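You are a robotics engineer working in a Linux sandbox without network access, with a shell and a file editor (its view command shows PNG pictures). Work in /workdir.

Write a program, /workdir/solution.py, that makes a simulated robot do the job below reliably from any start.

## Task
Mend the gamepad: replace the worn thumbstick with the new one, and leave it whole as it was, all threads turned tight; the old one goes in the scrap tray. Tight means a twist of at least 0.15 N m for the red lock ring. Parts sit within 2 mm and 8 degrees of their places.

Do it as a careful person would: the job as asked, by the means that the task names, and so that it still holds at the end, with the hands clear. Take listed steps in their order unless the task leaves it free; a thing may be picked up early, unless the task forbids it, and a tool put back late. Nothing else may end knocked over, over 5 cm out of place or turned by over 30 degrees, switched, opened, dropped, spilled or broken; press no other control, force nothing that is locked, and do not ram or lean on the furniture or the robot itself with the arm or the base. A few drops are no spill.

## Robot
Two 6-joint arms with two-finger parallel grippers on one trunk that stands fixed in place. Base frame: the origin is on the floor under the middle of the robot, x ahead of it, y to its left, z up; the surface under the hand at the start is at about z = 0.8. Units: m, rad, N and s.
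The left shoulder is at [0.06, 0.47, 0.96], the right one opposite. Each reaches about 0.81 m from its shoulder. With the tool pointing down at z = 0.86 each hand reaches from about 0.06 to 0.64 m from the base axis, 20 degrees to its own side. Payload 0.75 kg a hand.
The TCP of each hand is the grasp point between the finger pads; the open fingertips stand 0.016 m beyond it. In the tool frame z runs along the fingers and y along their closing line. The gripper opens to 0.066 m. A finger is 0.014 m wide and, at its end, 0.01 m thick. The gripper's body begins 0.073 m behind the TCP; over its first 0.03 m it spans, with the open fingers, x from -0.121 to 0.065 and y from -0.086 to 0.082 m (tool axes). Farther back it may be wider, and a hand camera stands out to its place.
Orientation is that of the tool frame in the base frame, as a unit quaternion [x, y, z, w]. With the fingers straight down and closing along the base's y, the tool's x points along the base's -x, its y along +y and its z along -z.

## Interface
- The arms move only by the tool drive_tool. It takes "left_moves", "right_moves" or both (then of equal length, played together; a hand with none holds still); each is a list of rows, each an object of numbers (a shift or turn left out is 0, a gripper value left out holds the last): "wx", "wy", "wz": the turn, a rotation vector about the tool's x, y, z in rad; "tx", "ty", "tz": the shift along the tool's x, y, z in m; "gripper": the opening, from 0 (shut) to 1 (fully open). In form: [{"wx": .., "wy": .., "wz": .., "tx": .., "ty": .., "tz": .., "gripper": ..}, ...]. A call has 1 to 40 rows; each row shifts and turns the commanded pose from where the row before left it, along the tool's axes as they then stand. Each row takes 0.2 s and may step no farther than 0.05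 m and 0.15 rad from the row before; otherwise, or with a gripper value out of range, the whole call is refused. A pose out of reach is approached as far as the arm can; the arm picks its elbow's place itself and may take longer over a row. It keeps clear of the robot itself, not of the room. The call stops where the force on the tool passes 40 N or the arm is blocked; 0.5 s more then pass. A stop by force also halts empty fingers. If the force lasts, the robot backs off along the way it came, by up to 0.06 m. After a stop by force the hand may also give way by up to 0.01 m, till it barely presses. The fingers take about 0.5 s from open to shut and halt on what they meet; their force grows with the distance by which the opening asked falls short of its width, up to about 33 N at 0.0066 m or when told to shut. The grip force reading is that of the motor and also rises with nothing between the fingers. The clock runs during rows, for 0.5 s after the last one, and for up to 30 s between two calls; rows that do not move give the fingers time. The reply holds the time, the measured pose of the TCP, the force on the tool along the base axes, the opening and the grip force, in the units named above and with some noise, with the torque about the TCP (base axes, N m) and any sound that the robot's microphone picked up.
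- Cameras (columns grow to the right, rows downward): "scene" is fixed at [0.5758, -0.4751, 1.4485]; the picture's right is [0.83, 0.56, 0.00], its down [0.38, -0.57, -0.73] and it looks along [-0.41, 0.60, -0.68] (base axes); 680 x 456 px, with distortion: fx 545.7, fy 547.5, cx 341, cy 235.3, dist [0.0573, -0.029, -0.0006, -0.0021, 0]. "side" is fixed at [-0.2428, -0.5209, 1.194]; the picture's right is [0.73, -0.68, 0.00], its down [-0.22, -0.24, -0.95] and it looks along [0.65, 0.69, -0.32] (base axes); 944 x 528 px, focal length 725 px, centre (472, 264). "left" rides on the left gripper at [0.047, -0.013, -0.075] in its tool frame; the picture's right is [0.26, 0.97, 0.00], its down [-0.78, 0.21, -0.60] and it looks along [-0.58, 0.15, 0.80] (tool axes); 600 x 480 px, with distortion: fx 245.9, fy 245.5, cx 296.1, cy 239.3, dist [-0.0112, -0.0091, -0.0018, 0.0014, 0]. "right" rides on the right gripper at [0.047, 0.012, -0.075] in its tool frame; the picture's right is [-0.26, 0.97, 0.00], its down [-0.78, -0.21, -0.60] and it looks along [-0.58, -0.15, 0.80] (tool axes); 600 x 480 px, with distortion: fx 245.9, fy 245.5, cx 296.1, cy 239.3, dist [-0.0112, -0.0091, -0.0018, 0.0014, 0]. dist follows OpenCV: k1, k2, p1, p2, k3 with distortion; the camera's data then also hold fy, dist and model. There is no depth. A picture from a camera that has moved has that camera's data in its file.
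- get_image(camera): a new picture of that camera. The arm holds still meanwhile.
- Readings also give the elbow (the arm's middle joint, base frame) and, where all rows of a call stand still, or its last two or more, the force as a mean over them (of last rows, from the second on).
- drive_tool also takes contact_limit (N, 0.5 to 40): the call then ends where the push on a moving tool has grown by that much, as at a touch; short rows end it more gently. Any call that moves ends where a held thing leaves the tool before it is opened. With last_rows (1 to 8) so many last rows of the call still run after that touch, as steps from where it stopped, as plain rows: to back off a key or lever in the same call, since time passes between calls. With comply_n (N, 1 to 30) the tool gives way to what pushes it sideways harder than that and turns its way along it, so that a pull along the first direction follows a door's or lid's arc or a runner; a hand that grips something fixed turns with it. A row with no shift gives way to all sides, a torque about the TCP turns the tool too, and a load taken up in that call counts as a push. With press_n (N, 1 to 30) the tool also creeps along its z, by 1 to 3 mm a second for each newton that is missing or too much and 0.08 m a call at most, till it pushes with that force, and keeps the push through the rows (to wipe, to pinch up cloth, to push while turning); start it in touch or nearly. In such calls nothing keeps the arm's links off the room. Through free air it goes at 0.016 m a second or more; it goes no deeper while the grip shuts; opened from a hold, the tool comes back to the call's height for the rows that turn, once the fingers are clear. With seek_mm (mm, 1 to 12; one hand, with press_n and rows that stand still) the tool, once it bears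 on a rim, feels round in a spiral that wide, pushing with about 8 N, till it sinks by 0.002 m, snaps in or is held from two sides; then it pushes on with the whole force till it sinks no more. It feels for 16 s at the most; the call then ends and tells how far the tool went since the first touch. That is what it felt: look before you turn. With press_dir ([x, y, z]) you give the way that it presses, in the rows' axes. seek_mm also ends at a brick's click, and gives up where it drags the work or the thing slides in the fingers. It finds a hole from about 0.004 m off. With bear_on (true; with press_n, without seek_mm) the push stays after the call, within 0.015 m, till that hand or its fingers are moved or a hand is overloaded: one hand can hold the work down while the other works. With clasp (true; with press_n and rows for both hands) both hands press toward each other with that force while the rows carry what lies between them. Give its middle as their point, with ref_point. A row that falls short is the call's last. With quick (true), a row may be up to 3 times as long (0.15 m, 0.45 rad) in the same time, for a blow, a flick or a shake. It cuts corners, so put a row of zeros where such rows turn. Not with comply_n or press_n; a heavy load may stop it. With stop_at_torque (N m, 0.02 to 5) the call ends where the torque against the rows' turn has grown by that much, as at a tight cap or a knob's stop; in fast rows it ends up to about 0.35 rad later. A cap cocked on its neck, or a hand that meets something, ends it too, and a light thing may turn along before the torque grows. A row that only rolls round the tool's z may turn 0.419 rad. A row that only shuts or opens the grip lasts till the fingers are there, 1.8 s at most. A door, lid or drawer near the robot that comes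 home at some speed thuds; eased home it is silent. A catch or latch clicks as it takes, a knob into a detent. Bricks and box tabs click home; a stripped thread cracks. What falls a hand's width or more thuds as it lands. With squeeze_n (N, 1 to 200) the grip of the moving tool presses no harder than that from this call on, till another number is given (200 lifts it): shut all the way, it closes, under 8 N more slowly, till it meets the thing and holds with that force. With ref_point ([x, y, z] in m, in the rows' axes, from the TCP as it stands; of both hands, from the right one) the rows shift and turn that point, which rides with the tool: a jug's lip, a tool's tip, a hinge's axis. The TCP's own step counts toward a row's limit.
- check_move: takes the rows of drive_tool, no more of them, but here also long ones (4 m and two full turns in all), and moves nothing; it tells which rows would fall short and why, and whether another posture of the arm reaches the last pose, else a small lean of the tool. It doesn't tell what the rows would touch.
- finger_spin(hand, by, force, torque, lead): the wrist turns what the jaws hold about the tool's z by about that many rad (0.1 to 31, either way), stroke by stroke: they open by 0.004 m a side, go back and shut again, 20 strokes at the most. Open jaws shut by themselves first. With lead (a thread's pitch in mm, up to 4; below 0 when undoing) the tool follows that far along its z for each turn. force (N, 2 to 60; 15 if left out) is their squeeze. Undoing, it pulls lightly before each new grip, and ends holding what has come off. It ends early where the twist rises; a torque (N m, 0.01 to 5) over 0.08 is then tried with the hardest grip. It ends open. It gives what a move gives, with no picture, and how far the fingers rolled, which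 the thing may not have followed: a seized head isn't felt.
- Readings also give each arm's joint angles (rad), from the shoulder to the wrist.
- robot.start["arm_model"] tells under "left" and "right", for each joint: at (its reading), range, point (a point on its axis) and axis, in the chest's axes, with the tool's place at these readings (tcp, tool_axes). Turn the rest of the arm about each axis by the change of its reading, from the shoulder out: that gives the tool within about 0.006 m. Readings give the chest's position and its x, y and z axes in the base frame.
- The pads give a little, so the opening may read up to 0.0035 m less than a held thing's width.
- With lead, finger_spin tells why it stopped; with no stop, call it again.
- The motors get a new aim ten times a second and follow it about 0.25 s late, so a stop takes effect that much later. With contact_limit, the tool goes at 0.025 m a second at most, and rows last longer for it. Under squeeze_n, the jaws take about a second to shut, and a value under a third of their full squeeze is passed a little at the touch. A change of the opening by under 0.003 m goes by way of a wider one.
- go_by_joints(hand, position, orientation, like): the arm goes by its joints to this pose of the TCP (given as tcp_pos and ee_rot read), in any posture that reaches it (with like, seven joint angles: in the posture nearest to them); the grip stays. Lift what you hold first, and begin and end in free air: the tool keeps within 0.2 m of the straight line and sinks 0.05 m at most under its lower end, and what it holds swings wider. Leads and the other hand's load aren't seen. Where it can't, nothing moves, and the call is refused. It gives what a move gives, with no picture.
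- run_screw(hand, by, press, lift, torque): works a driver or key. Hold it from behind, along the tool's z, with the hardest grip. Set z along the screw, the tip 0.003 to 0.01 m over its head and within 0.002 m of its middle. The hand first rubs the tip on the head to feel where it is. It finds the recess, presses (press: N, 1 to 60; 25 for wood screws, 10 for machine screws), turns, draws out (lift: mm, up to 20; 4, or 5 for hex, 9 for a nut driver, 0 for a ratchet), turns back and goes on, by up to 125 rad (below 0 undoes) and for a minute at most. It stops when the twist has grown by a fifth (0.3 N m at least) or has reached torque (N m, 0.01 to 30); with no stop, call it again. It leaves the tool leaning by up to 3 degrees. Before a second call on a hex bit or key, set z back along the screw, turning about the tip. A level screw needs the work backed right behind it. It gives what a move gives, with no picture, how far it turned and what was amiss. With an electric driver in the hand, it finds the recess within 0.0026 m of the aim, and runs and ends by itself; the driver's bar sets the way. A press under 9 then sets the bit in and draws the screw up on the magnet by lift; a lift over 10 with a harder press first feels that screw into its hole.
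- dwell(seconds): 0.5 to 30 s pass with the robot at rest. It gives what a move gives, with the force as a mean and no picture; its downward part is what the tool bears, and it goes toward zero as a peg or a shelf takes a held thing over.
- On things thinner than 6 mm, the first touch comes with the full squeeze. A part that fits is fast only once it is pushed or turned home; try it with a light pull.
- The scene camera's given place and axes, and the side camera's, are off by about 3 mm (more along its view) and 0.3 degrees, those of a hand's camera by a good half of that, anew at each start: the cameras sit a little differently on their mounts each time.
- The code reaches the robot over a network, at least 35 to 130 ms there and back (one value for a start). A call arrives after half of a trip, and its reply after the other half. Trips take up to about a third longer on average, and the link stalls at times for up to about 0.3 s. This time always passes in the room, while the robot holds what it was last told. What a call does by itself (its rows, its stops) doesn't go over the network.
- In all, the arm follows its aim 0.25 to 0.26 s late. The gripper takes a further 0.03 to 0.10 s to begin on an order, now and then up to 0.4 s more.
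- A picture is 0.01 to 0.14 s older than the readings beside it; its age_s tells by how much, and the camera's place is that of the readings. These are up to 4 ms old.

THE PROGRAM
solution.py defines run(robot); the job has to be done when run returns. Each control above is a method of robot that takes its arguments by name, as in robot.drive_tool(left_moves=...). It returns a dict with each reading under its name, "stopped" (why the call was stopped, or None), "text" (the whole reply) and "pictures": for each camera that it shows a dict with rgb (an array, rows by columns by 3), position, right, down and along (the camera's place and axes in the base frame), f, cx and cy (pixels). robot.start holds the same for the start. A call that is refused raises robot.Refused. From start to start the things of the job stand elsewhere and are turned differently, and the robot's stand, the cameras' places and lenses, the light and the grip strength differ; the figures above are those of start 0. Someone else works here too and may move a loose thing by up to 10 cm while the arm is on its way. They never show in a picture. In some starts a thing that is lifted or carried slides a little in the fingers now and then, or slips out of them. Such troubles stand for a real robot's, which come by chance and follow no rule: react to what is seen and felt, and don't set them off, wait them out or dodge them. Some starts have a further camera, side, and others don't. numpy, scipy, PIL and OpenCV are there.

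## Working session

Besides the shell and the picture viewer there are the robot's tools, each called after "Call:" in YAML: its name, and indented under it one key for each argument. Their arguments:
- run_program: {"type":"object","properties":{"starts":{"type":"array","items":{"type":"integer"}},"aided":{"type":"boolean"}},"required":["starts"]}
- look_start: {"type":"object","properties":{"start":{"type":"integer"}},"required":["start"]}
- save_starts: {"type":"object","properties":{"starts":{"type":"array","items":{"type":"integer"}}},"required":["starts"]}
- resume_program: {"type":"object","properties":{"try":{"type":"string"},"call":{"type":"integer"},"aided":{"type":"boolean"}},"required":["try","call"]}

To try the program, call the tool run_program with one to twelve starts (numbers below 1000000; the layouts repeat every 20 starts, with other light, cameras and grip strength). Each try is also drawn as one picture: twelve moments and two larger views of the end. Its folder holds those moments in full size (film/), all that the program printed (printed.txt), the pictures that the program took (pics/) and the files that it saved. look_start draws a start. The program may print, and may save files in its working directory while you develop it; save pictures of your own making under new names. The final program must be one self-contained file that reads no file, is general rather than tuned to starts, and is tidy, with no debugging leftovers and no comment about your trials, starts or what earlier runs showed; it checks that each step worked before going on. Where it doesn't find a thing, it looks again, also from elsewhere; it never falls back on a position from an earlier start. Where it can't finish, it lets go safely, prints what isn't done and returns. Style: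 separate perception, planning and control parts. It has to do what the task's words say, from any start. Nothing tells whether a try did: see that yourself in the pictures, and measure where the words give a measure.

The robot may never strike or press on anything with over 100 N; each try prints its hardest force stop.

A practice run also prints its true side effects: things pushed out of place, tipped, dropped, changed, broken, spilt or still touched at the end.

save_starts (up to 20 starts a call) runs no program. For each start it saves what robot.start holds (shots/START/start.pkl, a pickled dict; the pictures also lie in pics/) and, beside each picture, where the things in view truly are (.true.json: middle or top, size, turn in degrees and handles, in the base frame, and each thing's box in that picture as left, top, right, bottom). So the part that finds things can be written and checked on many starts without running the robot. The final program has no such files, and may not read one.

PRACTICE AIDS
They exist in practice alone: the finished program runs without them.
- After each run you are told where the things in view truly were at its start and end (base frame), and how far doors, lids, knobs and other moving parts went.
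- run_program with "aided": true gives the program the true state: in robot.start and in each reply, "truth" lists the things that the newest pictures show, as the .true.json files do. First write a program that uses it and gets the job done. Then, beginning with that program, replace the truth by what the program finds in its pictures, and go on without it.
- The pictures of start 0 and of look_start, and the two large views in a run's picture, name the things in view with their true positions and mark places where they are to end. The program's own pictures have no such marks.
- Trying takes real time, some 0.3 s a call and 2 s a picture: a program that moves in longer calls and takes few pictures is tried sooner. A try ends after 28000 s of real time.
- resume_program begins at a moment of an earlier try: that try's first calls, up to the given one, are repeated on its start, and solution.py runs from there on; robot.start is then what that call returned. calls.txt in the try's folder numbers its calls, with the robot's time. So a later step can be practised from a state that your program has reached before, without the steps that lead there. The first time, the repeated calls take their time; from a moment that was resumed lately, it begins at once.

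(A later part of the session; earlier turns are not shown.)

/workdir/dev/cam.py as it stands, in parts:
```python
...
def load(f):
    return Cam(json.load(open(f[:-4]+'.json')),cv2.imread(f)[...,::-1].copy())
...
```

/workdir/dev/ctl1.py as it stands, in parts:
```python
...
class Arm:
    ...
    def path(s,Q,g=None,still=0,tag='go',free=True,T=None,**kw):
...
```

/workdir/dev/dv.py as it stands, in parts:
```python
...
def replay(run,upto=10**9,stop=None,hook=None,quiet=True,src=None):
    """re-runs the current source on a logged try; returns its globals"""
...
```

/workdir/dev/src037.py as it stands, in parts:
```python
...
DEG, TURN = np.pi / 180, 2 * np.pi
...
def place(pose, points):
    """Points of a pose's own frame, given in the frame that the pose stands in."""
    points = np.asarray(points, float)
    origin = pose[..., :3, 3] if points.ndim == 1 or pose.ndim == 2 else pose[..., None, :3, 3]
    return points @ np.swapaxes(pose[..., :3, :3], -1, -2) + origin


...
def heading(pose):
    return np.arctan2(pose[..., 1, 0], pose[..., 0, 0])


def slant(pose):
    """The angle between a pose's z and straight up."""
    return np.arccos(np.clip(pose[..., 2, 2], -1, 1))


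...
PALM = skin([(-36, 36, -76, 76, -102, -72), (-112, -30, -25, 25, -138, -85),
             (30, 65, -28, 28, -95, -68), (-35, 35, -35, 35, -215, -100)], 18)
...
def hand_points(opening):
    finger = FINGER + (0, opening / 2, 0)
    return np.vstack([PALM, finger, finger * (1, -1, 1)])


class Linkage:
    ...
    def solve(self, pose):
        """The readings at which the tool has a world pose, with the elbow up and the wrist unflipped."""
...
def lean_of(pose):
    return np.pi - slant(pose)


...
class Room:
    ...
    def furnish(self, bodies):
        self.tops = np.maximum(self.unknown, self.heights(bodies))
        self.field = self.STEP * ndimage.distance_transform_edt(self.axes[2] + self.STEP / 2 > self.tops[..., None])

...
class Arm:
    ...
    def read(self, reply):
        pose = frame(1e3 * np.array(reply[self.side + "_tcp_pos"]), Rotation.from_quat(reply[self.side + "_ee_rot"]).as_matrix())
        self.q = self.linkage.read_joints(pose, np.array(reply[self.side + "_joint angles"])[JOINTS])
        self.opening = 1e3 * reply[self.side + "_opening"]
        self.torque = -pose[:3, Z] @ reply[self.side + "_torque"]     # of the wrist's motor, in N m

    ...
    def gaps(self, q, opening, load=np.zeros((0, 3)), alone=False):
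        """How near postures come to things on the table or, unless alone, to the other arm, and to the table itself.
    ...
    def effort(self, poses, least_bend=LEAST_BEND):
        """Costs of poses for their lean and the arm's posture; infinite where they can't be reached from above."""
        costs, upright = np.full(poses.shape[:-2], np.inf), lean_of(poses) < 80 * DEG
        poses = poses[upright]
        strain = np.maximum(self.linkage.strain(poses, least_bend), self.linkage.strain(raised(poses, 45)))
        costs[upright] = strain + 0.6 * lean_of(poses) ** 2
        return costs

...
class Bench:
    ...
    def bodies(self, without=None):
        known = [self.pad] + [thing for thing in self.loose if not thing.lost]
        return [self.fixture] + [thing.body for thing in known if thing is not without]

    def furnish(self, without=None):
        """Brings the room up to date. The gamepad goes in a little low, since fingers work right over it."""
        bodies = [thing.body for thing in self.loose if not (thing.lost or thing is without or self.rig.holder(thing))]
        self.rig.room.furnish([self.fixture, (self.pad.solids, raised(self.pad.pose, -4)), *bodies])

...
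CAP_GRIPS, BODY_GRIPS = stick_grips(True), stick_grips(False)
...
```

```bash
cd /workdir; cat src/h_job.py; cat dev/build.py dev/hooks.py dev/tr.sh
```

```text
# ======================================================================================
# The job
# ======================================================================================

STICK_DESCENT = Descent((12.4,), 0.5, 3.5, 9.0)           # the board enters the well
RING_DESCENT = Descent((18.4, 4.5), 0.6, 1.0, 4.0)        # the ring passes the stick's cap, then the well's wall
COVER_DESCENT = Descent((16.0, 8.5), 0.7, 0.0, 5.0)       # the cover passes the stick's cap, then the ring
INTO_TRAY = Descent((9.0,), 2.5, -3.0, 8.0)
TRIES = 7


class Job:
    """The steps of the repair card. Each goes on from whatever state an earlier try of it has left."""

    def __init__(self, robot):
        self.rig = Rig(robot)
        self.bench = bench = Bench(self.rig)
        self.hands = Skills(bench)
        self.pad, self.cover, self.ring, self.worn, self.new = bench.pad, bench.cover, bench.ring, bench.worn, bench.new

    def lay_aside(self, part):
        if self.rig.holder(part) or part.pose[Z, 3] > 8 or slant(part.pose) > 8 * DEG:
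            self.hands.set_aside(part)

    def remove_cover(self):
        self.bench.unmount(self.cover)
        if self.bench.rests_at_seat(self.cover):
            self.hands.pull_off(self.cover, HANDLES, *self.hands.table_places(self.cover), 20)
        self.lay_aside(self.cover)

    def remove_ring(self):
        self.bench.unmount(self.ring)
        if self.bench.rests_at_seat(self.ring):
            self.hands.unscrew()
        self.lay_aside(self.ring)

    def scrap_worn_stick(self):
        worn, tray = self.worn, self.bench.tray
        places, costs = tray_places(worn)
        self.bench.unmount(worn)
        if self.bench.rests_at_seat(worn):
            self.hands.pull_off(worn, WAIST + HANDLES[:1], tray.pose @ places, costs, 22)
        if not worn.lost:
            try:
                arm = self.hands.fetch(worn, tray.pose @ places, costs)
                self.hands.put(arm, tray, places, costs, INTO_TRAY)
            except Awkward:
                self.hands.set_aside(worn)
                raise
            self.hands.let_go(arm, 45)
            worn.lost = True
        if not self.bench.tray_is_filled():
            self.bench.seek(worn)
            raise Trouble("the worn thumbstick is not in the tray")
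        self.bench.loose.remove(worn)

    def plug_in_new_stick(self):
        """Which way the plug lies can't be seen from above: a stick that won't go in is given a quarter turn."""
        if not self.bench.rests_at_seat(self.new):
            self.hands.set_in(self.new, lambda held: circle(4), STICK_DESCENT)
        for number in range(4):
            if number:
                self.hands.quarter_turn(self.new)
            if self.hands.push_home(self.new, STICK_HEIGHT * UP, 16) < 2.5:
                return self.bench.mount(self.new)
        self.hands.set_aside(self.new)
        raise Trouble("the new thumbstick does not go into its socket")

    def screw_ring_tight(self):
        if not self.bench.rests_at_seat(self.ring):
            self.hands.wound = 0.0
            self.hands.set_in(self.ring, lambda held: np.array([np.pi, -np.pi]) / 2 - heading(inv(held)), RING_DESCENT)
        if not self.hands.screw_on():
            self.hands.unscrew()
            raise Trouble("the lock ring did not run down its thread")
        self.bench.mount(self.ring)

    def press_cover_on(self):
        if not self.bench.rests_at_seat(self.cover):
            self.rig.heard = ""
            self.hands.set_in(self.cover, lambda held: np.zeros(1), COVER_DESCENT)
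        for force in (16, 24):
            seated = self.hands.push_home(self.cover, np.array([0, 2, COVER_HEIGHT]), force) < 1.5
            if seated and self.rig.latched:
                return self.bench.mount(self.cover)
        if not seated:
            self.hands.set_aside(self.cover)
        raise Trouble("the cover did not click home")

    # ---- the whole

    def free_hands(self):
        """After trouble: opens the hands, unless they carry something through the air, and lifts them."""
        for arm in self.rig.arms:
            arm.relax()
            thing = arm.thing
            if thing:
                thing.pose, thing.lost = arm.pose @ arm.held, arm.slipped
            if not thing or thing.lost or self.bench.is_at_seat(thing):
                arm.release(RING_SPARE)
            arm.rise()

    def find_lost(self):
        for thing in (self.pad, self.bench.tray, self.cover, self.ring, self.new):
            if thing.lost and thing not in self.bench.mounted:
                self.bench.seek(thing)

    def attempt(self, step):
        """Tries a step until it has worked; tells whether it has."""
        for number in range(TRIES):
            try:
                if number:
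                    self.free_hands()
                if step != self.bench.look_round:
                    self.find_lost()
                step()
                return True
            except Trouble as trouble:
                print(f"{title(step)}: {trouble}")
                trace("note", "TROUBLE", trouble)
        return False

    def leave(self):
        """Lays down whatever the hands still carry and takes them out of the way."""
        for arm in self.rig.arms:
            with suppress(Trouble):
                if arm.thing:
                    self.hands.set_aside(arm.thing)
            with suppress(Trouble):
                if arm.thing:
                    arm.steer(raised(arm.pose, -200))
                    arm.release()
                arm.rise()
                arm.park()

    def run(self):
        steps = [self.bench.look_round, self.remove_cover, self.remove_ring, self.scrap_worn_stick,
                 self.plug_in_new_stick, self.screw_ring_tight, self.press_cover_on]
        while steps:
            trace("stage", steps[0].__name__)
            if not self.attempt(steps[0]):
                with suppress(Trouble):
                    self.free_hands()
                break
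            steps.pop(0)
        trace("stage", "end")
        self.leave()
        print("Not done: " + ", ".join(map(title, steps)) + "." if steps else "The gamepad is mended.")


def title(step):
    return step.__name__.replace("_", " ")


def run(robot):
    job = Job(robot)
    trace("job", job)
    job.run()
import glob,re,sys,os
def source():
    return '\n\n'.join(open(f).read().strip()+'\n' for f in sorted(glob.glob('/workdir/src/[a-h]_*.py')))
def final():
    return ''.join(l for l in source().splitlines(True) if not re.match(r'\s*trace\(',l))
if __name__=='__main__':
    mode=sys.argv[1] if len(sys.argv)>1 else 'dev'
    open('/workdir/dev/prog.py','w').write(source()+'\n\ndef trace(*a,**k): pass\n')
    if mode=='final': open('/workdir/solution.py','w').write(final())
    if mode=='dev': open('/workdir/solution.py','w').write(source()+'\n\n'+open('/workdir/dev/hooks.py').read().replace('#OPTIONS',' ; '.join(sys.argv[2:])))
    if mode=='exp': open('/workdir/solution.py','w').write(source()+'\n\n'+open(sys.argv[2]).read()+'\n\n'+open('/workdir/dev/hooks.py').read().replace('#OPTIONS',' ; '.join(sys.argv[3:])))
# ---- development hooks (not part of the final program)
import pickle as _pk, time as _tm, traceback as _tb, os as _os, glob as _gl
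REPLAY=None; UPTO=0; OFFLINE=False; STOP=None
#OPTIONS
np.set_printoptions(precision=1, suppress=True, linewidth=200)
_run=run
def _pack(r):
    r=dict(r)
    if r.get('pictures'): r['pictures']={k:dict(p,rgb=cv2.imencode('.png',p['rgb'])[1]) for k,p in r['pictures'].items()}
    return r
def _unpack(r):
    r=dict(r)
    if r.get('pictures'): r['pictures']={k:dict(p,rgb=cv2.imdecode(p['rgb'],1)) for k,p in r['pictures'].items()}
    return r
class EndOfLog(BaseException): pass
class Logged:
    def __init__(s,robot,old=None,upto=0):
        s.robot=robot; s.old=old; s.upto=upto; s.n=0; s.truth={}; s.warned=False
        s.Refused=robot.Refused if robot else type('Refused',(Exception,),{})
        s.start=_unpack(old[0][2]) if old else robot.start
        s.log=[('start',{},_pack(s.start))]; s.note(s.start)
    def note(s,r):
        for t in r.get('truth') or []: s.truth[t['name']]=t
        if 'left_tcp_pos' in r: s.last=r
    def __getattr__(s,name):
        def call(**kw):
            s.n+=1
            if s.old and s.n<=s.upto:
                if s.n>=len(s.old): raise EndOfLog()
                nm,okw,r=s.old[s.n]
                if nm!=name or (okw!=kw and not s.warned and not _same(okw,kw)):
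                    s.warned=True; _say('REPLAY DIFFERS at',s.n,nm,name)
                    if nm!=name: raise EndOfLog()
                r=_unpack(r)
            elif s.robot is None: raise EndOfLog()
            else: r=getattr(s.robot,name)(**kw)
            s.log.append((name,kw,_pack(r))); s.note(r)
            if r.get('heard'): _say('HEARD',r['heard'])
            return r
        return call
def _same(a,b):
    if isinstance(a,dict): return a.keys()==b.keys() and all(_same(a[k],b[k]) for k in a)
    if isinstance(a,list): return len(a)==len(b) and all(_same(x,y) for x,y in zip(a,b))
    return abs(a-b)<2e-5 if isinstance(a,float) else a==b
_L=None; _J=None; _OUT=None; _VIEWS=[]; _HOOK=None
def _fmt(x):
    if isinstance(x,(float,np.floating)): return f'{x:.2f}'
    if isinstance(x,np.ndarray) and x.shape==(4,4): return f'{x[:3,3]} h{heading(x)/DEG:.1f} s{slant(x)/DEG:.1f}'
    return str(x)
def _say(*a):
    print(_L.n,*map(_fmt,a),file=_OUT,flush=True)
def trace(kind,*a):
    global _J
    if _HOOK: _HOOK(kind,*a)
    if kind=='job': _J=a[0]
    elif kind=='view': a[0].n=_L.n; a[0].side=a[1].side; a[0].opening=a[1].opening; _VIEWS.append(a[0]) if OFFLINE else None; _say(' pic',a[1].side)
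    elif kind=='move':
        arm,force,stopped,goal=a; P=arm.pose; G=arm.linkage.pose(goal); r=_L.last
        _say('  ',arm.side[0],P[:3,3],f'h{wrapped(heading(P)-np.pi)/DEG:.0f} l{lean_of(P)/DEG:.0f}','err',P[:3,3]-G[:3,3],'' if force is None else f'push{force:.0f}','F',np.array(r[arm.side+'_ft_force']),f'op{arm.opening:.1f}',stopped or '')
    elif kind=='truth':
        t=_L.truth.get({'cover':'black oval cover','lock ring':'red lock ring','gamepad':'white gamepad'}.get(a[0],a[0])); c=_L.start.get('truth') and [x for x in _L.start['truth'] if x['name']=='black oval cover']
        if t and c: _say('TRUTH',a[0],(np.array(t['centre'])-np.r_[c[0]['centre'][:2],.8])*1e3,t['yaw']+90,t['tilt'])
    elif kind=='stage':
        _say('=====',*a)
        if STOP and a[0]==STOP: raise EndOfLog()
    else: _say(*a)
def run(robot):
    global _L,_OUT
    old=_pk.load(open(_gl.glob(f'/workdir/runs/{REPLAY}*/log.pkl')[0] if not REPLAY.endswith('.pkl') else REPLAY,'rb')) if REPLAY else None
    _L=Logged(robot,old,UPTO); _OUT=None if OFFLINE else open('trace.txt','w'); t0=_tm.time(); c0=_tm.process_time()
    try: _run(_L)
    except EndOfLog: pass
    except Exception:
        _tb.print_exc(); _tb.print_exc(file=_OUT) if _OUT else None
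    if not OFFLINE:
        _pk.dump(_L.log,open('log.pkl','wb')); print('calls',_L.n,'pics',sum(l[0]=='get_image' for l in _L.log),'real',round(_tm.time()-t0),'cpu',round(_tm.process_time()-c0),'sim',_L.last['t'])
#!/bin/bash
# tr.sh run stage [m]  : key lines (or with moves) of a stage
f=$(ls -d /workdir/runs/$1*|head -1)/trace.txt
if [ "$3" = m ]; then awk -v s="$2" '/=====/{f=($3==s)} f' $f | grep -v ' pic ' | cut -c1-${4:-135}
else awk -v s="$2" '/=====/{if($3==s)f=1} f' $f | grep -E '=====|TRUTH|HEARD|drawn|offset|put |plan|TROUBLE|twist|pressed|find|Error|aside|wound|tray area' | cut -c1-130; fi
```

```bash
cd /workdir; cat dev/fake.py dev/cap.py dev/pics.py dev/texts.py; nproc; free -g; df -h /workdir | tail -1; ls runs | tail -40
```

```text
"""planning-only dry run: ideal arms, perception replaced by truth"""
import sys,time; sys.path.insert(0,'/workdir/dev')
import build,pickle,json,numpy as np
def load(verbose=False):
    g={'__name__':'sol'}
    exec(compile(build.source()+'\n\ndef trace(*a): pass\n','sol','exec'),g); return g
def things(i):
    T={}
    import glob
    for f in glob.glob(f'/workdir/shots/{i}/pics/*.true.json'):
        d=json.load(open(f)); d=d if isinstance(d,list) else d.get('things',d)
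        for t in d: T[t['name']]=t
    return T
def setup(g,i):
    from types import SimpleNamespace as NS
    G=NS(**g); st=pickle.load(open(f'/workdir/shots/{i}/start.pkl','rb')); T=things(i)
    G.Arm.fit_mount=lambda s,p: np.linalg.inv(s.linkage.read_pose(s.q))@G.camera_pose(p)
    job=G.Job(NS(start=st)); b=job.bench; rig=job.rig
    c=np.r_[T['black oval cover']['centre'][:2],.8]*1e3
    for a in rig.arms: a.linkage.base=G.frame(-c)
    def put(th,name,dz=None,dyaw=90):
        t=T[name]; R=G.turn(2,(t['yaw']+dyaw)*G.DEG)
        p=np.array(t['centre'])*1e3-c
        if th is b.new and t['tilt']>5: R=G.turn(2,(t['yaw']+dyaw)*G.DEG)@G.turn(1,t['tilt']*G.DEG); th.pose=G.frame(p)@R@G.frame(-th.middle)
        else: th.pose=G.frame([p[0],p[1],max(0,p[2]-th.middle[2]) if th is b.new else 0])@R
        th.lost=False
    put(b.tray,'scrap tray');put(b.block,'spare part block');put(b.card,'repair card');put(b.new,'new thumbstick'); b.pad.lost=False
    b.assemble(); room=rig.room
    bare=(room.floor[...,0]>-130)&(room.floor[...,1]>-310)&(room.floor[...,0]<200)
    p=np.array(T['blue parts tray']['centre'])*1e3-c; bare&=np.linalg.norm(room.floor[...,:2]-p[:2],axis=-1)>35
    bare&=room.heights(b.bodies())==0
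    room.chart(bare,b.bodies(),room.SHORT); b.furnish()
    return G,job
def patch(G,job,log):
    def follow(s,path,force=None,**o):
        path=np.array(path); load=G.place(s.held,s.thing.points) if s.thing and len(path)>6 and not o and abs(path[-1]-s.q)[:5].max()>.2 else np.zeros((0,3))
        gap,h=s.gaps(path,s.opening,load); bad=np.isinf(s.linkage.strain(s.linkage.pose(path))).any()
        if gap.min()<-2.5 or h.min()<0 or bad: log.append(f'   {s.side[0]} gap {gap.min():.0f} h {h.min():.0f} bad {bad} in {sys._getframe(2).f_code.co_name}/{sys._getframe(1).f_code.co_name}')
        s.q=path[-1].copy()
        if o: s.n=getattr(s,'n',0)+1
        if o and s.n>=9: raise G.Stopped('torque')
    G.Arm.follow=follow
    G.Arm.set_opening=lambda s,w: setattr(s,'opening',min(w,66.3))
    def grip(s,t): s.opening=t.width; s.thing=t; s.held=np.linalg.inv(s.pose)@t.pose
    G.Arm.grip=grip; G.Bench.tray_is_filled=lambda s: s.approach(s.nearest(s.tray.pose[:3,3]),s.tray.pose[:3,3],180,80,130) or True; G.Rig.latched=True
    G.Arm.wring=lambda s,w: 1
    st=G.Arm.steer
    def steer(s,pose,way=-1,by_shoulder=False):
        if s.thing:
            low=G.place(pose@s.held,s.thing.points)[:,2].min()
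            if low<0: pose=G.raised(pose,-low)
        s.line(pose); return True
    G.Arm.steer=steer
    def sight(s,arm,*th):
        if arm.thing: arm.thing.pose=arm.pose@arm.held
    G.Bench.sight=sight
    ph=G.Skills.push_home
    def push(s,part,*a): ph(s,part,*a); part.pose=s.pad.pose@part.seat; s.k=getattr(s,'k',0)+1; part.pose=G.raised(part.pose,7*(s.k==1)); return 7*(s.k==1)
    G.Skills.push_home=push
if __name__=='__main__':
    np.set_printoptions(precision=0,suppress=True)
    for i in map(int,sys.argv[1:]):
        g=load(); log=[]; t0=time.process_time()
        def tr(kind,*a):
            if kind=='note' and a[0]=='plan': log.append(f'  plan {a[1]} {a[2]} {a[3]:.1f} lean {G.lean_of(a[4])*57.3:.0f}/{G.lean_of(a[5])*57.3:.0f} to {a[5][:3,3]}')
            if kind=='note' and a[0]=='hold': log.append(f'  hold {a[1]} lean {G.lean_of(a[2])*57.3:.0f} z {a[2][:3,2]*100} x {a[2][:3,0]*100} at {a[2][:3,3]}')
        g['trace']=tr
        G,job=setup(g,i); patch(G,job,log)
        try:
            for s in ('remove_cover','remove_ring','scrap_worn_stick','plug_in_new_stick','screw_ring_tight','press_cover_on'):
                try: getattr(job,s)()
                except G.Awkward as e: log.append(f'  AWK {s} {e}'); getattr(job,s)()
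        except G.Trouble as e:
            import traceback; log.append(f'  FAIL {s}: {e} '+'/'.join(f.name for f in traceback.extract_tb(e.__traceback__)[2:]))
        print('layout',i,f'cpu {time.process_time()-t0:.0f}'); 
        seen=set()
        for l in log:
            k=(l[:5],l.split(' in ')[-1])
            if k not in seen: print(l)
            seen.add(k)
import sys; sys.path.insert(0,'/workdir/dev')
from dv import *
# cap.py run stage|upto out : replays a run and pickles the state of the job
def capture(run,stop=None,upto=10**9,src=None):
    g=replay(run,upto=upto,stop=stop,src=src); J=g['_J']
    if 'DIFFERS' in g['out']: print([l for l in g['out'].splitlines() if 'DIFFERS' in l])
    b=J.bench
    S=dict(things={t.name:(t.pose,t.lost) for t in (b.pad,b.tray,b.block,b.card,b.cover,b.ring,b.worn,b.new)},
           mounted=[t.name for t in b.mounted],loose=[t.name for t in b.loose],
           arms={a.side:dict(base=a.linkage.base,errors=a.linkage.errors,q=a.q,command=a.command,opening=a.opening,mount=a.mount,gains=a.gains,held=a.held,thing=a.thing and a.thing.name) for a in J.rig.arms},
           unknown=J.rig.room.unknown,bare=J.rig.room.bare,
           views=[dict(n=v.n,side=v.side,rgb=v.rgb,pose=v.pose,gains=v.gains,focal=v.focal,centre=v.centre,size=v.size,valid=v.valid,clear=v.clear,opening=v.opening) for v in g['_VIEWS']],
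           start=g['_L'].start)
    return S
def restore(S):
    class R: start=S['start']; Refused=Exception
    J=Job(R); b=J.bench; T={t.name:t for t in (b.pad,b.tray,b.block,b.card,b.cover,b.ring,b.worn,b.new)}
    for k,(p,l) in S['things'].items(): T[k].pose,T[k].lost=p,l
    b.mounted=[T[k] for k in S['mounted']]; b.loose=[T[k] for k in S['loose']]; b.assemble()
    for a in J.rig.arms:
        d=S['arms'][a.side]; a.linkage.base,a.linkage.errors=d['base'],d['errors']
        for k in ('q','command','opening','mount','gains','held'): setattr(a,k,d[k])
        a.thing=T.get(d['thing'])
    J.rig.room.unknown,J.rig.room.bare=S['unknown'],S['bare']; b.furnish()
    V=[]
    for d in S['views']:
        v=View.__new__(View); v.__dict__.update(d); v.develop(d['gains']); a=getattr(J.rig,d['side'])
        v.fingers=[(s,inv(a.mount)@frame((0,k*d['opening']/2,0))) for k,s in BLADES.items()]; V.append(v)
    return J,V
def load(name): return restore(pickle.load(open(f'/workdir/dev/st_{name}.pkl','rb')))
if __name__=='__main__':
    run,where,out=sys.argv[1:4]
    src=open(sys.argv[4]).read() if len(sys.argv)>4 else None
    S=capture(run,upto=int(where),src=src) if where.isdigit() else capture(run,stop=where,src=src)
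    pickle.dump(S,open(f'/workdir/dev/st_{out}.pkl','wb'))
import cv2,numpy as np,glob,sys,pickle
# pics.py run out call1 call2 ... : tiles the pictures of these calls (or the next one taken)
run,out,*ns=sys.argv[1:]
log=pickle.load(open(glob.glob(f'/workdir/runs/{run}')[0]+'/log.pkl','rb'))
def get(n):
    n=int(n)
    while log[n][0]!='get_image': n+=1
    p=list(log[n][2]['pictures'].values())[0]
    return cv2.putText((255*(cv2.resize(cv2.imdecode(p['rgb'],1)[...,::-1],(600,480))/255.)**0.75).astype(np.uint8).copy(),str(n),(5,25),0,0.9,(0,0,255),2)
ims=[get(n) for n in ns]
c=2 if len(ims) in(2,4) else min(3,len(ims))
while len(ims)%c: ims.append(ims[0]*0)
cv2.imwrite(f'/workdir/pics/{out}.png',np.vstack([np.hstack(ims[i:i+c]) for i in range(0,len(ims),c)]))
import pickle,glob,re,sys,collections
for f in sorted(glob.glob(f'/workdir/runs/{sys.argv[1]}*/log.pkl')):
    L=pickle.load(open(f,'rb')); keys=collections.Counter()
    for n,(nm,kw,r) in enumerate(L[1:],1):
        if nm!='drive_tool': continue
        for k in r: keys[k]+=1
        for l in r['text'].split('\n'):
            if not re.match(r'(t|left_\w+|right_\w+|left_joint angles|right_joint angles|chest position|chest axes|heard):',l) and 'joints allow' not in l and 'mean' not in l: print(f.split('/')[-2],n,l[:230])
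print(keys)
2
               total        used        free      shared  buff/cache   available
Mem:               3           0           3           0           0           3
Swap:              0           0           0
/dev/vda        252G  3.0G   79G   4% /
030_start4
030_start6
031_start4
031_start6
032_start0
032_start14
032_start17
032_start4
033_start0
033_start14
033_start17
034_start0
034_start14
034_start17
034_start3
035_start0
035_start14
035_start17
035_start3
036_start101
036_start102
036_start104
036_start108
036_start111
036_start112
036_start116
036_start119
037_start122
037_start125
037_start126
037_start127
037_start129
037_start130
037_start133
037_start135
037_start136
037_start138
037_start139
037_start142
038_start2
```

```bash
cd /workdir; cat dev/x3.py dev/x4.py dev/exp6.py; cat dev/dv.py; ls runs/037_start*/ | head -80
```

```text
import sys; sys.path.insert(0,'/workdir/dev')
from dv import *
import re,collections
out=pickle.load(open('/workdir/runs/038_start2/probe.pkl','rb')); st=start(2)
lk={s:Linkage(st,s) for s in('left','right')}
print(lk['left'].hand,lk['left'].fore,lk['left'].upper,lk['left'].root[:3,3])
print(collections.Counter(x for s,p,t in out for x in re.findall(r'\(row \d+: ([^;]*);',t)))
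D=[]
for s,p,t in out:
    rows=[int(x) for x in re.findall(r'\d+',re.search(r'row ([\d, ]+)\(',t).group(1))] if 'short' in t else []
    body='body' in t
    if rows and not body: continue
    for k in range(11,len(p)):
        if rows and k>min(rows): break
        D.append((s,p[k],bool(rows) and k==min(rows)))
pickle.dump(D,open('/tmp/D.pkl','wb'))

im=np.full((800,1500,3),255,np.uint8)
for k in range(3):
    for g in range(-100,400,100): cv2.line(im,(k*500+100+g,0),(k*500+100+g,800),(200,200,200) if g else (0,0,0))
for g in range(0,800,100): cv2.line(im,(0,g),(1500,g),(200,200,200) if g!=400 else (0,0,0))
def dot(k,x,y,c,r): cv2.circle(im,(int(k*500+100+x),int(400-y)),r,c,-1)
for s,q,bad in sorted(D,key=lambda d:d[2]):
    L=lk[s].links(q); w=L[4,:3,3]; c=(0,0,255) if bad else ((255,0,0) if s=='left' else (0,160,0)); r=3 if bad else 1
    dot(0,w[0],w[1],c,r)
    if abs(w[1])<200: dot(1,w[0],w[2]-1000,c,r)
    pts=place(L[6],PALM); i=norm(pts[:,:2],axis=1).argmin(); dot(2,*pts[i,:2],c,r)
cv2.imwrite('/workdir/pics/trunk.png',im)
import sys; sys.path.insert(0,'/workdir/dev')
from dv import *
from scipy.optimize import minimize
st=start(2); lk={s:Linkage(st,s) for s in('left','right')}
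D=pickle.load(open('/tmp/D.pkl','rb')); bad=np.array([d[2] for d in D])
L=np.array([lk[s].links(q) for s,q,b in D]); keep=(L[:,4,0,3]<260)&(L[:,4,2,3]<1100); L=L[keep]; bad=bad[keep]
def dist(x):
    X0,Z0=x[:2]; S=x[2:].reshape(-1,4); P=place(L[:,6],S[:,:3])
    d=np.stack([P[...,0]-X0,P[...,2]-Z0],-1)
    return (norm(np.maximum(d,0),axis=-1)+np.minimum(d.max(-1),0)-S[:,3]).min(1)
rng=np.random.default_rng(0)
for t in range(6):
    x=np.r_[100,930,(np.array([[0,0,-200,40],[-90,0,-110,30],[50,0,-85,30],[0,60,-90,30],[0,-60,-90,30],[0,0,-130,40]])+rng.normal(0,15,(6,4))).ravel()]; x0=x.copy()
    r=least_squares(lambda x: np.r_[np.sqrt(np.logaddexp(0,np.where(bad,1,-1)*dist(x)/3)*np.where(bad,3,1)),(x-x0)/60],x,diff_step=1e-3,max_nfev=100)
    d=dist(r.x); print(round(r.cost),'miss',(d[bad]>0).sum(),'max',d[bad].max().round(),'false',(d[~bad]<0).sum(),r.x[:2].round(),r.x[2:].reshape(-1,4).round().tolist())
def run(robot):
    import pickle
    np.set_printoptions(precision=4,suppress=True,linewidth=200)
    rig=Rig(robot); out=[]; rng=np.random.default_rng(1)
    def q7(q): return [float(x) for x in np.insert(q,2,0)]
    def gbj(arm,q):
        P=arm.linkage.read_pose(q); t0=robot.last['t']; q0=arm.q.copy()
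        r=robot.go_by_joints(hand=arm.side,position=list(map(float,P[:3,3]/1e3)),orientation=list(map(float,Rotation.from_matrix(P[:3,:3]).as_quat())),like=q7(q))
        rig.take_in(r); arm.command=q
        print(arm.side,'dt',round(r['t']-t0,2),'moved',(arm.q-q0)*1e3,'cmd-q',(q-arm.q)*1e3,r['stopped'],r[arm.side+'_ft_force'])
        return r
    for arm in rig.arms:
        for k in range(3): r=gbj(arm,arm.q.copy())
    print(r['text'][:900])
    for arm in rig.arms:
        for j in range(6):
            for s in (1,-1):
                gbj(arm,arm.q+s*0.06*np.eye(6)[j])
    for arm in rig.arms: 
        arm.follow(np.linspace(arm.q,arm.linkage.solve(arm.resting),20)[1:])
    for arm in rig.arms:
        n=0
        while n<330:
            p=np.array([rng.uniform(180,420),rng.uniform(-280,340),rng.uniform(815,880)])
            pose=frame(p)@turn(Z,rng.uniform(1.6,4.7))@turn(Y,rng.uniform(15,75)*DEG)@turn(Z,rng.uniform(0,TURN))@DOWN
            if np.isinf(arm.linkage.strain(pose)): continue
            n+=1
            q=arm.linkage.solve(pose); qa=arm.linkage.solve(raised(pose,150))
            path=np.vstack([np.linspace(arm.command,qa,12),np.linspace(qa,q,7)[1:]])
            P=arm.linkage.read_pose(path)
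            rows=[dict(zip(("tx","ty","tz","wx","wy","wz"),map(float,untwist(inv(a)@b)*np.repeat([1e-3,1],3)))) for a,b in zip(P,P[1:])]
            try: t=robot.check_move(**{arm.side+'_moves':rows})['text']
            except robot.Refused as e: t='REFUSED '+str(e)
            out.append((arm.side,path,t))
    pickle.dump(out,open('probe.pkl','wb'))
    print(out[0][2]); print(out[1][2])
import sys,pickle,glob,json,time
sys.path.insert(0,'/workdir/dev')
import prog
from prog import *
from vis import tile,save,truth
np.set_printoptions(precision=2, suppress=True, linewidth=190)
def start(i): return pickle.load(open(f'/workdir/shots/{i}/start.pkl','rb'))
def campose(p): return from_axes(p['position'],[p['right'],p['down'],p['along']])
def draw(view,solids,pose,others=(),sc=3,pad=20,gamma=.7):
    E=outline(view,solids,pose,others)
    if len(E.points)<3: return view.rgb
    t,q=match(view,E,2); good=(norm(t-E.pixels,axis=1)<1)&(q>.5)
    lo=np.maximum(E.pixels.min(0).astype(int)-pad,0); hi=E.pixels.max(0).astype(int)+pad
    im=view.rgb[lo[1]:hi[1],lo[0]:hi[0]]; im=(255*(im/255.)**gamma).astype(np.uint8); im=cv2.resize(im,None,fx=sc,fy=sc,interpolation=cv2.INTER_CUBIC)
    for u,g in zip(E.pixels,good): cv2.circle(im,tuple(((u-lo+.5)*sc*8-4).astype(int)),8,(0,255,0) if g else (255,0,0),-1,cv2.LINE_AA,3)
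    return im
def replay(run,upto=10**9,stop=None,hook=None,quiet=True,src=None):
    """re-runs the current source on a logged try; returns its globals"""
    import build,io,contextlib
    g={'__name__':'sol'}
    code=(src or build.source())+'\n\n'+open('/workdir/dev/hooks.py').read().replace('#OPTIONS',f'REPLAY={run!r}; UPTO={upto}; OFFLINE=True; STOP={stop!r}')
    exec(compile(code,'sol','exec'),g); g['_HOOK']=hook
    buf=io.StringIO()
    with contextlib.redirect_stdout(buf if quiet else sys.stdout): g['run'](None)
    g['out']=buf.getvalue(); return g
runs/037_start122/:
calls.txt
film.png
printed.txt
solution.py
trace.txt

runs/037_start125/:
calls.txt
film.png
log.pkl
printed.txt
solution.py
trace.txt

runs/037_start126/:
calls.txt
film.png
log.pkl
printed.txt
solution.py
trace.txt

runs/037_start127/:
calls.txt
film.png
log.pkl
printed.txt
solution.py
trace.txt

runs/037_start129/:
calls.txt
film.png
log.pkl
printed.txt
solution.py
trace.txt

runs/037_start130/:
calls.txt
film.png
log.pkl
printed.txt
solution.py
trace.txt

runs/037_start133/:
calls.txt
film.png
printed.txt
solution.py
trace.txt

runs/037_start135/:
calls.txt
film.png
printed.txt
solution.py
trace.txt

runs/037_start136/:
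calls.txt
film.png
printed.txt
solution.py
trace.txt

runs/037_start138/:
calls.txt
film.png
log.pkl
printed.txt
solution.py
trace.txt

runs/037_start139/:
calls.txt
film.png
log.pkl
```

```bash
cd /workdir; dev/tr.sh 037_start129 remove_ring m | tail -62 | head -50; python - <<'E'
import pickle,numpy as np
L=pickle.load(open('/workdir/runs/037_start129/log.pkl','rb'))
for n in range(170,215):
    nm,kw,r=L[n]
    if nm=='drive_tool' and 'left_moves' in kw: print(n,r['left_joint angles'])
E
```

```text
156    l [-1.9 26.8 51.2] h-136 l0 err [0.2 0.1 0.1]  F [-1.9  1.3 -0.2] op52.1 
157   fit gamepad 0.82 484 [-0.7  1.5 -0.1] h1.9 s0.4 [ 0.   0.3 -0.2  0.   0.1 -0.1]
157   fit lock ring 0.61 160 [-1.8 26.9 33.5] h60.7 s1.5 [-0.1  0.8 -0.1  0.2 -1.7 -1.1]
157 offset 0.80 2.24 0.03
157 TRUTH lock ring [-1. 26. 38.] 47.00 0
158    l [-1.9 26.7 51.4] h-136 l0 err [0. 0. 0.] push0 F [ 0.9 -1.2 -0.1] op44.1 
158 TRUTH lock ring [ 0. 27. 39.] 48.00 0
159    l [-1.2 26.9 52. ] h-41 l0 err [-0.   0.7  0.7] push0 F [-2.1  4.   0.3] op44.1 
160    l [-1.1 26.8 52.1] h-41 l0 err [ 0.1 -0.1  0.1] push0 F [0.  0.2 0. ] op44.1 
161    l [-1.  26.8 52.2] h-40 l0 err [0. 0. 0.] push0 F [-0.5  0.1 -0.3] op52.2 
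162    l [-1.6 27.2 52.7] h-136 l0 err [ 0.2 -0.1  0.4]  F [ 0.  -1.6  0.1] op52.2 
163   fit gamepad 0.82 481 [-0.8  1.6 -0.2] h1.2 s0.3 [-0.2  0.1 -0.1 -0.   0.  -0.7]
163   fit lock ring 0.63 160 [-1.9 27.6 33.3] h153.9 s1.2 [ 1.  -0.1 -0.8 -1.9  0.4 -1.9]
163 offset 0.40 2.17 0.02
163 TRUTH lock ring [-1. 27. 38.] 144.00 0
164    l [-2.2 27.9 49.3] h-137 l1 err [-0.7  0.3 -1.3]  F [-2.8  2.6 -1.3] op52.2 
165    l [-1.9 27.4 49.5] h-137 l1 err [0. 0. 0.] push0 F [-0.2  0.6  1.2] op43.4 
165 TRUTH lock ring [-1. 27. 39.] 144.00 0
166    l [-0.3 26.2 52. ] h-41 l1 err [0.1 0.2 0.3] push2 F [ 2.2 -2.1 -3.7] op43.4 
167    l [ 0.3 25.5 55.8] h-41 l0 err [ 0.2 -0.3 -0.2] push1 F [ 0.3 -0.3 -4.9] op43.4 
168   fit lock ring 0.74 131 [ 0.1 25.7 40.7] h-110.3 s3.1 [-0.  -0.2  1.1 -2.4  0.6 -0.1]
168   fit gamepad 0.91 347 [-0.2  1.1 -0.3] h1.0 s0.5 [ 0.6 -0.6 -0.1  0.5 -0.1 -0.2]
168 drawn 9.45 pad lifted -0.14
169    l [-0.5 26.6 56.3] h-41 l1 err [0.2 0.1 0.5]  F [-0.6  1.4 -1.6] op43.4 
170    l [-1.5 27.1 58.5] h-41 l1 err [-0.7  0.6 -0.3] push0 F [ 2.7 -3.  -3.8] op43.4 
171    l [-1.6 27.1 59.8] h-41 l1 err [-0.7  0.6 -1.2] push0 F [ 2.1 -2.3 -4.9] op43.4 
172    l [-1.8 27.5 61.3] h-41 l1 err [-1.   0.9 -1. ] push0 F [-0.2 -1.  -4.5] op43.4 
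173    l [-1.  25.9 64.6] h-41 l0 err [-0.1 -0.7  0.8] push0 F [ 3.8 -4.6 -2.6] op43.4 
174    l [-0.5 25.3 67.7] h-41 l0 err [ 0.4 -1.3  0.7] push0 F [ 6.7 -7.4 -3.4] op43.4 
175    l [-0.6 25.5 68.9] h-41 l0 err [ 0.3 -1.1 -0.4] push0 F [ 5.5 -5.2 -3.5] op43.4 
176    l [-0.8 25.9 69. ] h-41 l0 err [-0.2  0.4  0.1] push0 F [-0.5  1.1 -2. ] op43.4 
177   fit lock ring 0.60 184 [-1.3 26.5 54.1] h-108.4 s1.1 [-0.3 -0.5  0.2  1.6 -1.1  1.8]
177   fit gamepad 0.91 333 [-0.1  0.8 -0.2] h1.0 s0.4 [ 0.2 -0.2  0.1  0.1  0.2  0. ]
177 drawn 22.80 pad lifted -0.02
178    l [-0.6 25.5 74.6] h-41 l0 err [ 0.2 -0.4 -0.4]  F [ 1.8 -1.5 -1.5] op43.4 
179   fit lock ring 0.62 180 [-1.4 26.2 60.4] h-106.4 s2.5 [-0.  -0.3  0.6 -1.3  0.5  2. ]
180    l [121.8 -16.3  64.3] h-70 l2 err [ 1.9 -0.8  0.1]  F [-0.8  2.  -0.9] op43.4 
181   fit lock ring 0.65 187 [122.7 -17.6  47. ] h-134.7 s5.8 [ 0.6  1.9 -3.   6.  -0.3  0.4]
182    l [121.6 -16.7  27. ] h-70 l3 err [ 1.  -1.2 -0.1]  F [ 9.2 -8.9  0.3] op43.4 
183   fit lock ring 0.65 182 [121.2 -16.2  10.8] h-133.3 s3.3 [-0.2 -0.4  1.1 -3.3 -0.2  1.7]
183 aside [-0.5  0.5  0. ] -3.76
183 TRUTH lock ring [122. -15.  16.] 211.00 3
184    l [121.2 -16.5  24.1] h-70 l4 err [ 0.1 -0.2 -0.4] push0 F [-12.6  11.1   0.7] op43.4 
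185    l [121.3 -16.3  20.2] h-70 l4 err [ 0.5 -0.2 -1.4] push0 F [-12.   10.8   0.2] op43.4 
186    l [122.6 -17.9  25.7] h-70 l4 err [ 1.3 -1.6  5.5] push0 F [-12.8  10.7   1.1] op43.4 
187    l [120.5 -16.   21.7] h-70 l5 err [-0.2 -0.2 -1.5] push0 F [-12.2  11.2   0.2] op43.4 
188    l [120.9 -16.4  18.7] h-70 l5 err [ 0.2 -0.6 -0.5] push0 F [-12.3  12.5   0.7] op43.4 
189    l [121.7 -17.   17.1] h-70 l6 err [ 0.9 -1.1  0.9] push0 F [-12.1  10.5   1.4] op43.4 
190    l [121.8 -17.2  17.1] h-70 l6 err [ 0.8 -1.2  2.5] push0 F [-11.5  10.    3.4] op43.4 
191    l [122.1 -17.3  17.2] h-70 l6 err [ 1.4 -1.6  4.2] push-1 F [-9.4  8.8  4.8] op43.4 
170 [0.86, 0.496, 0.0, 1.553, -0.014, 1.096, 0.094]
171 [0.86, 0.494, 0.0, 1.553, -0.014, 1.098, 0.094]
172 [0.86, 0.49, 0.0, 1.553, -0.014, 1.101, 0.093]
173 [0.86, 0.485, 0.0, 1.55, -0.012, 1.1, 0.093]
174 [0.86, 0.476, 0.0, 1.55, -0.012, 1.1, 0.093]
175 [0.86, 0.475, 0.0, 1.55, -0.012, 1.101, 0.093]
176 [0.86, 0.475, 0.0, 1.55, -0.012, 1.103, 0.093]
178 [0.86, 0.469, 0.0, 1.539, -0.01, 1.121, 0.091]
180 [0.742, 0.888, 0.0, 0.812, 0.002, 1.388, -0.532]
182 [0.745, 1.049, 0.0, 0.628, -0.009, 1.511, -0.531]
184 [0.745, 1.056, 0.0, 0.625, -0.009, 1.513, -0.531]
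185 [0.745, 1.077, 0.0, 0.593, -0.009, 1.534, -0.531]
186 [0.745, 1.08, 0.0, 0.569, -0.007, 1.55, -0.532]
187 [0.745, 1.094, 0.0, 0.555, -0.007, 1.569, -0.532]
188 [0.745, 1.108, 0.0, 0.539, -0.007, 1.574, -0.532]
189 [0.745, 1.133, 0.0, 0.494, -0.007, 1.6, -0.532]
190 [0.745, 1.152, 0.0, 0.459, -0.007, 1.625, -0.531]
191 [0.745, 1.178, 0.0, 0.405, -0.007, 1.66, -0.529]
192 [0.745, 1.189, 0.0, 0.384, -0.007, 1.674, -0.529]
193 [0.745, 1.213, 0.0, 0.335, -0.009, 1.703, -0.525]
194 [0.745, 1.244, 0.0, 0.257, -0.007, 1.742, -0.525]
196 [0.745, 1.246, 0.0, 0.241, -0.007, 1.749, -0.525]
197 [0.745, 1.246, 0.0, 0.241, -0.005, 1.749, -0.525]
198 [0.745, 1.246, 0.0, 0.241, -0.005, 1.749, -0.525]
200 [0.747, 1.164, 0.0, 0.375, -0.005, 1.712, -0.518]
201 [0.747, 1.155, 0.0, 0.372, -0.007, 1.712, -0.518]
202 [0.658, 0.764, 0.0, 1.21, 0.496, 1.127, 0.37]
203 [0.658, 0.764, 0.0, 1.206, 0.492, 1.131, 0.37]
204 [0.658, 0.764, 0.0, 1.208, 0.492, 1.129, 0.37]
205 [0.66, 0.717, 0.0, 1.169, 0.478, 1.21, 0.414]
210 [0.578, 0.164, 0.0, 2.206, 1.08, 0.618, 1.756]
212 [0.578, 0.164, 0.0, 2.206, 1.086, 0.62, 1.751]
213 [0.569, 0.237, 0.0, 2.224, 1.199, 0.595, 1.613]
214 [0.571, 0.237, 0.0, 2.224, 1.196, 0.585, 1.621]
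```

```bash
cd /workdir; dev/tr.sh 036_start119 plug_in_new_stick | head -14; echo; dev/tr.sh 037_start139 plug_in_new_stick | head -12; python dev/build.py lib; time python dev/cap.py 037_start139 plug_in_new_stick s139 dev/src037.py
```

```text
273 ===== plug_in_new_stick
273 plan new thumbstick right 1.87 [-40.5 -79.8  33.2] h-120.0 s156.2 [-1.9 15.  52.1] h89.8 s150.4
275 TROUBLE the new thumbstick is not seen where it was
290 find new thumbstick 0.62 0.18 [-34.4 -68.6   6.1] h-130.3 s56.9
290 find new thumbstick 0.37 0.20 [-1.8 26.6 20.3] h26.5 s13.7
290 find new thumbstick 0.54 0.14 [-30.6 -62.   14.9] h-114.8 s67.3
290 find new thumbstick 0.58 0.35 [96.9 82.  22.5] h-156.3 s52.4
290 find new thumbstick 0.57 0.19 [ 63.7 101.1  18. ] h-80.0 s24.9
307 find new thumbstick 0.54 0.30 [-25.5 -74.4   0.6] h-141.2 s45.6
307 find new thumbstick 0.41 0.30 [130.1 153.4  -2.8] h-120.6 s68.5
307 find new thumbstick 0.38 0.15 [142.5  87.4   6.1] h162.0 s82.0
307 find new thumbstick 0.42 0.24 [166.2 109.3   3.6] h-127.2 s75.4
307 find new thumbstick 0.34 0.17 [119.1  80.2  11.2] h-150.7 s97.9
307 TROUBLE the new thumbstick was not found

378 ===== plug_in_new_stick
378 plan new thumbstick right 2.04 [-43.3 -94.7  31.3] h-75.8 s172.6 [-0.3 19.9 62. ] h-89.5 s134.6
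407 TROUBLE something is in the way of the fingers at the new thumbstick
415 plan new thumbstick left 1.65 [ -42.1 -103.3   35.9] h106.2 s178.8 [-15.3  28.8  54.2] h-0.7 s124.3
435 TROUBLE something is in the way of the fingers at the new thumbstick
443 plan new thumbstick left 2.06 [ -42.2 -100.8   32.6] h104.6 s168.9 [-14.   28.8  57. ] h-0.6 s134.3
463 TROUBLE something is in the way of the fingers at the new thumbstick
471 plan new thumbstick left 2.05 [ -42.3 -100.6   32.6] h104.6 s168.5 [-14.   28.8  57. ] h-0.6 s134.3
490 TROUBLE something is in the way of the fingers at the new thumbstick
498 plan new thumbstick left 2.02 [ -41.7 -103.5   32.4] h104.9 s178.1 [-15.3  28.8  54.2] h-0.7 s124.3
517 TROUBLE something is in the way of the fingers at the new thumbstick
525 plan new thumbstick left 2.06 [ -42.5 -100.8   32.5] h104.7 s169.0 [-14.   28.8  57. ] h-0.6 s134.3bash:  2012 Killed                     python dev/cap.py 037_start139 plug_in_new_stick s139 dev/src037.py

real	1m25.637s
user	0m11.823s
sys	0m27.154s
```

```bash
cd /workdir; ps aux --sort=-rss | head -5 | cut -c1-150; free -m; ls -la runs/037_start139/log.pkl; cat > /tmp/m.py <<'E'
import sys,resource; sys.path.insert(0,'/workdir/dev')
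from dv import *
def hook(kind,*a):
    m=resource.getrusage(resource.RUSAGE_SELF).ru_maxrss//1024
    global last
    if m>last+150: print(kind,a[:1],m,flush=True); last=m
    if m>2300: raise SystemExit
last=0
g=replay('037_start139',stop='plug_in_new_stick',hook=hook,src=open('/workdir/dev/src037.py').read())
E
timeout 300 python /tmp/m.py 2>&1 | tail; 
```

```text
USER       PID %CPU %MEM    VSZ   RSS TTY      STAT START   TIME COMMAND
root         1  0.5  0.3  67324 12584 ?        S<Ll 16:30   0:05 /process_api --firecracker-init --addr 0.0.0.0:2024 --max-ws-buffer-size 32768 --bloc
agent     2031  0.0  0.1   7112  4236 ?        R    16:46   0:00 ps aux --sort=-rss
agent     2033  0.0  0.0   7696  3408 ?        S    16:46   0:00 cut -c1-150
               total        used        free      shared  buff/cache   available
Mem:            3987         238        3853          13          38        3748
Swap:              0           0           0
-rw-r--r-- 1 agent agent 33952942 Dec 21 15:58 runs/037_start139/log.pkl
```

```bash
cd /workdir; (time timeout 300 python /tmp/m.py) 2>&1 | tail; echo rc $?; cat dev/vis.py | head -20
```

```text
bash: line 43:  2061 Killed                     timeout 300 python /tmp/m.py

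real	2m21.724s
user	0m8.376s
sys	0m46.619s
rc 0
import numpy as np, cv2, json, glob, pickle
from scipy.spatial import ConvexHull
from scipy.spatial.transform import Rotation as Rot
np.set_printoptions(precision=3, suppress=True, linewidth=170)

def frame(p=(0,0,0),R=None):
    T=np.eye(4); T[:3,3]=p
    if R is not None: T[:3,:3]=R
    return T
def rotv(v): return cv2.Rodrigues(np.asarray(v,float))[0]
def vec(R): return Rot.from_matrix(R).as_rotvec()
def rz(a): return rotv([0,0,a])
def inv(T): return frame(-T[:3,:3].T@T[:3,3],T[:3,:3].T)
def app(T,P): return np.asarray(P,float)@T[:3,:3].T+T[:3,3]
def twist(d): return frame(d[:3],rotv(d[3:]))

def tone(rgb):
    c=np.asarray(rgb,np.float32); m=c.mean(-1); k=170/(m+40)
    return np.stack([m*1.7,(c[...,0]-c[...,1])*k,(c[...,1]-c[...,2])*k],-1)
class View:
```

```bash
cd /workdir; grep -n "development hooks" dev/src037.py dev/src036.py; (time timeout 400 python dev/cap.py 037_start139 plug_in_new_stick s139) 2>&1 | tail -5; ls -la dev/st_s139.pkl
```

```text
dev/src037.py:1945:# ---- development hooks (not part of the final program)

real	0m46.255s
user	0m54.416s
sys	0m2.127s
-rw-r--r-- 1 agent agent 93997182 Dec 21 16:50 dev/st_s139.pkl
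```

```bash
cd /workdir; head -1944 dev/src037.py > /tmp/s.py && mv /tmp/s.py dev/src037.py; cat > dev/y1.py <<'E'
import sys; sys.path.insert(0,'/workdir/dev')
from cap import *
J,V=load('s139'); b=J.bench; th=b.new
print(th.pose[:3,3],heading(th.pose)*57.3,slant(th.pose)*57.3, th.pose[:3,:3])
b.furnish(th)
def exact(points):
    d=np.full(points.shape[:-1],np.inf)
    for solids,pose in b.bodies(th):
        p=place(inv(pose),points)
        for s in solids:
            d=np.minimum(d,(p@s.faces[:,:3].T+s.faces[:,3]).max(-1))
    return d
for name,G in (('body',BODY_GRIPS),('cap',CAP_GRIPS)):
  for k,g in enumerate(G.poses):
    P=th.pose@g
    if lean_of(P)>70*DEG: continue
    out=[]
    for op in (32.5,27):
        pts=place(P,hand_points(op)[len(PALM):])
        gap,h=J.rig.right.gaps(J.rig.right.linkage.solve(P),op,alone=True)
        out+=[gap,exact(pts).min(),h]
    if out[3]>-3: print(name,k,'spin',k%4,'lean',round(np.r_[0,15,30,45,55,75,90,105,120,-15,-30,-45,-55,-75,-90,-105,-120][k//4]),'wlean',round(lean_of(P)*57.3),np.round(out,1),[float(a.effort(P).round(1)) for a in J.rig.arms])
E
python dev/y1.py; python dev/pics.py 037_start139 a 379 381 400 416
```

```text
[ -38.28 -116.01    3.23] 105.10033789769344 52.41073605427225 [[-0.16 -0.97 -0.19]
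 [ 0.59 -0.24  0.77]
 [-0.79  0.01  0.61]]
body 9 spin 1 lean 30 wlean 58 [ -3.7  -2.  -19.2  -2.3  -1.8 -19.2] [0.8, inf]
body 14 spin 2 lean 45 wlean 7 [-1.5 -3.1 14.9 -1.5 -3.1 14.9] [0.0, 0.0]
body 18 spin 2 lean 55 wlean 3 [-1.5 -2.3 15.2 -1.5 -2.3 15.3] [0.0, 0.0]
body 22 spin 2 lean 75 wlean 23 [ 1.1 -1.4 12.4  1.1 -1.4 12.4] [inf, 0.1]
body 26 spin 2 lean 90 wlean 38 [ 0.7 -0.4 10.   0.7 -0.6 10. ] [inf, 0.3]
body 44 spin 0 lean -45 wlean 7 [-1.5 -3.1 14.9 -1.5 -3.1 14.9] [0.2, 0.0]
body 48 spin 0 lean -55 wlean 3 [-1.5 -2.3 15.2 -1.5 -2.3 15.3] [0.2, 0.0]
body 52 spin 0 lean -75 wlean 23 [ 1.1 -1.4 12.4  1.1 -1.4 12.4] [inf, 0.1]
body 56 spin 0 lean -90 wlean 38 [ 0.7 -0.4 10.   0.7 -0.6 10. ] [inf, 0.3]
body 60 spin 0 lean -105 wlean 53 [0.2 0.8 6.5 0.2 0.9 6.5] [inf, 0.6]
cap 22 spin 2 lean 75 wlean 23 [-3.  -3.8 15.4 -2.3 -3.3 15.5] [1.9, 0.1]
cap 26 spin 2 lean 90 wlean 38 [-2.3 -3.7 15.2 -2.3 -3.7 15.3] [inf, 0.3]
cap 56 spin 0 lean -90 wlean 38 [-2.3 -4.3 15.2 -2.3 -4.3 15.3] [inf, 0.3]
cap 60 spin 0 lean -105 wlean 53 [-2.3 -4.2 12.1 -2.3 -3.6 12.1] [inf, 0.6]
```

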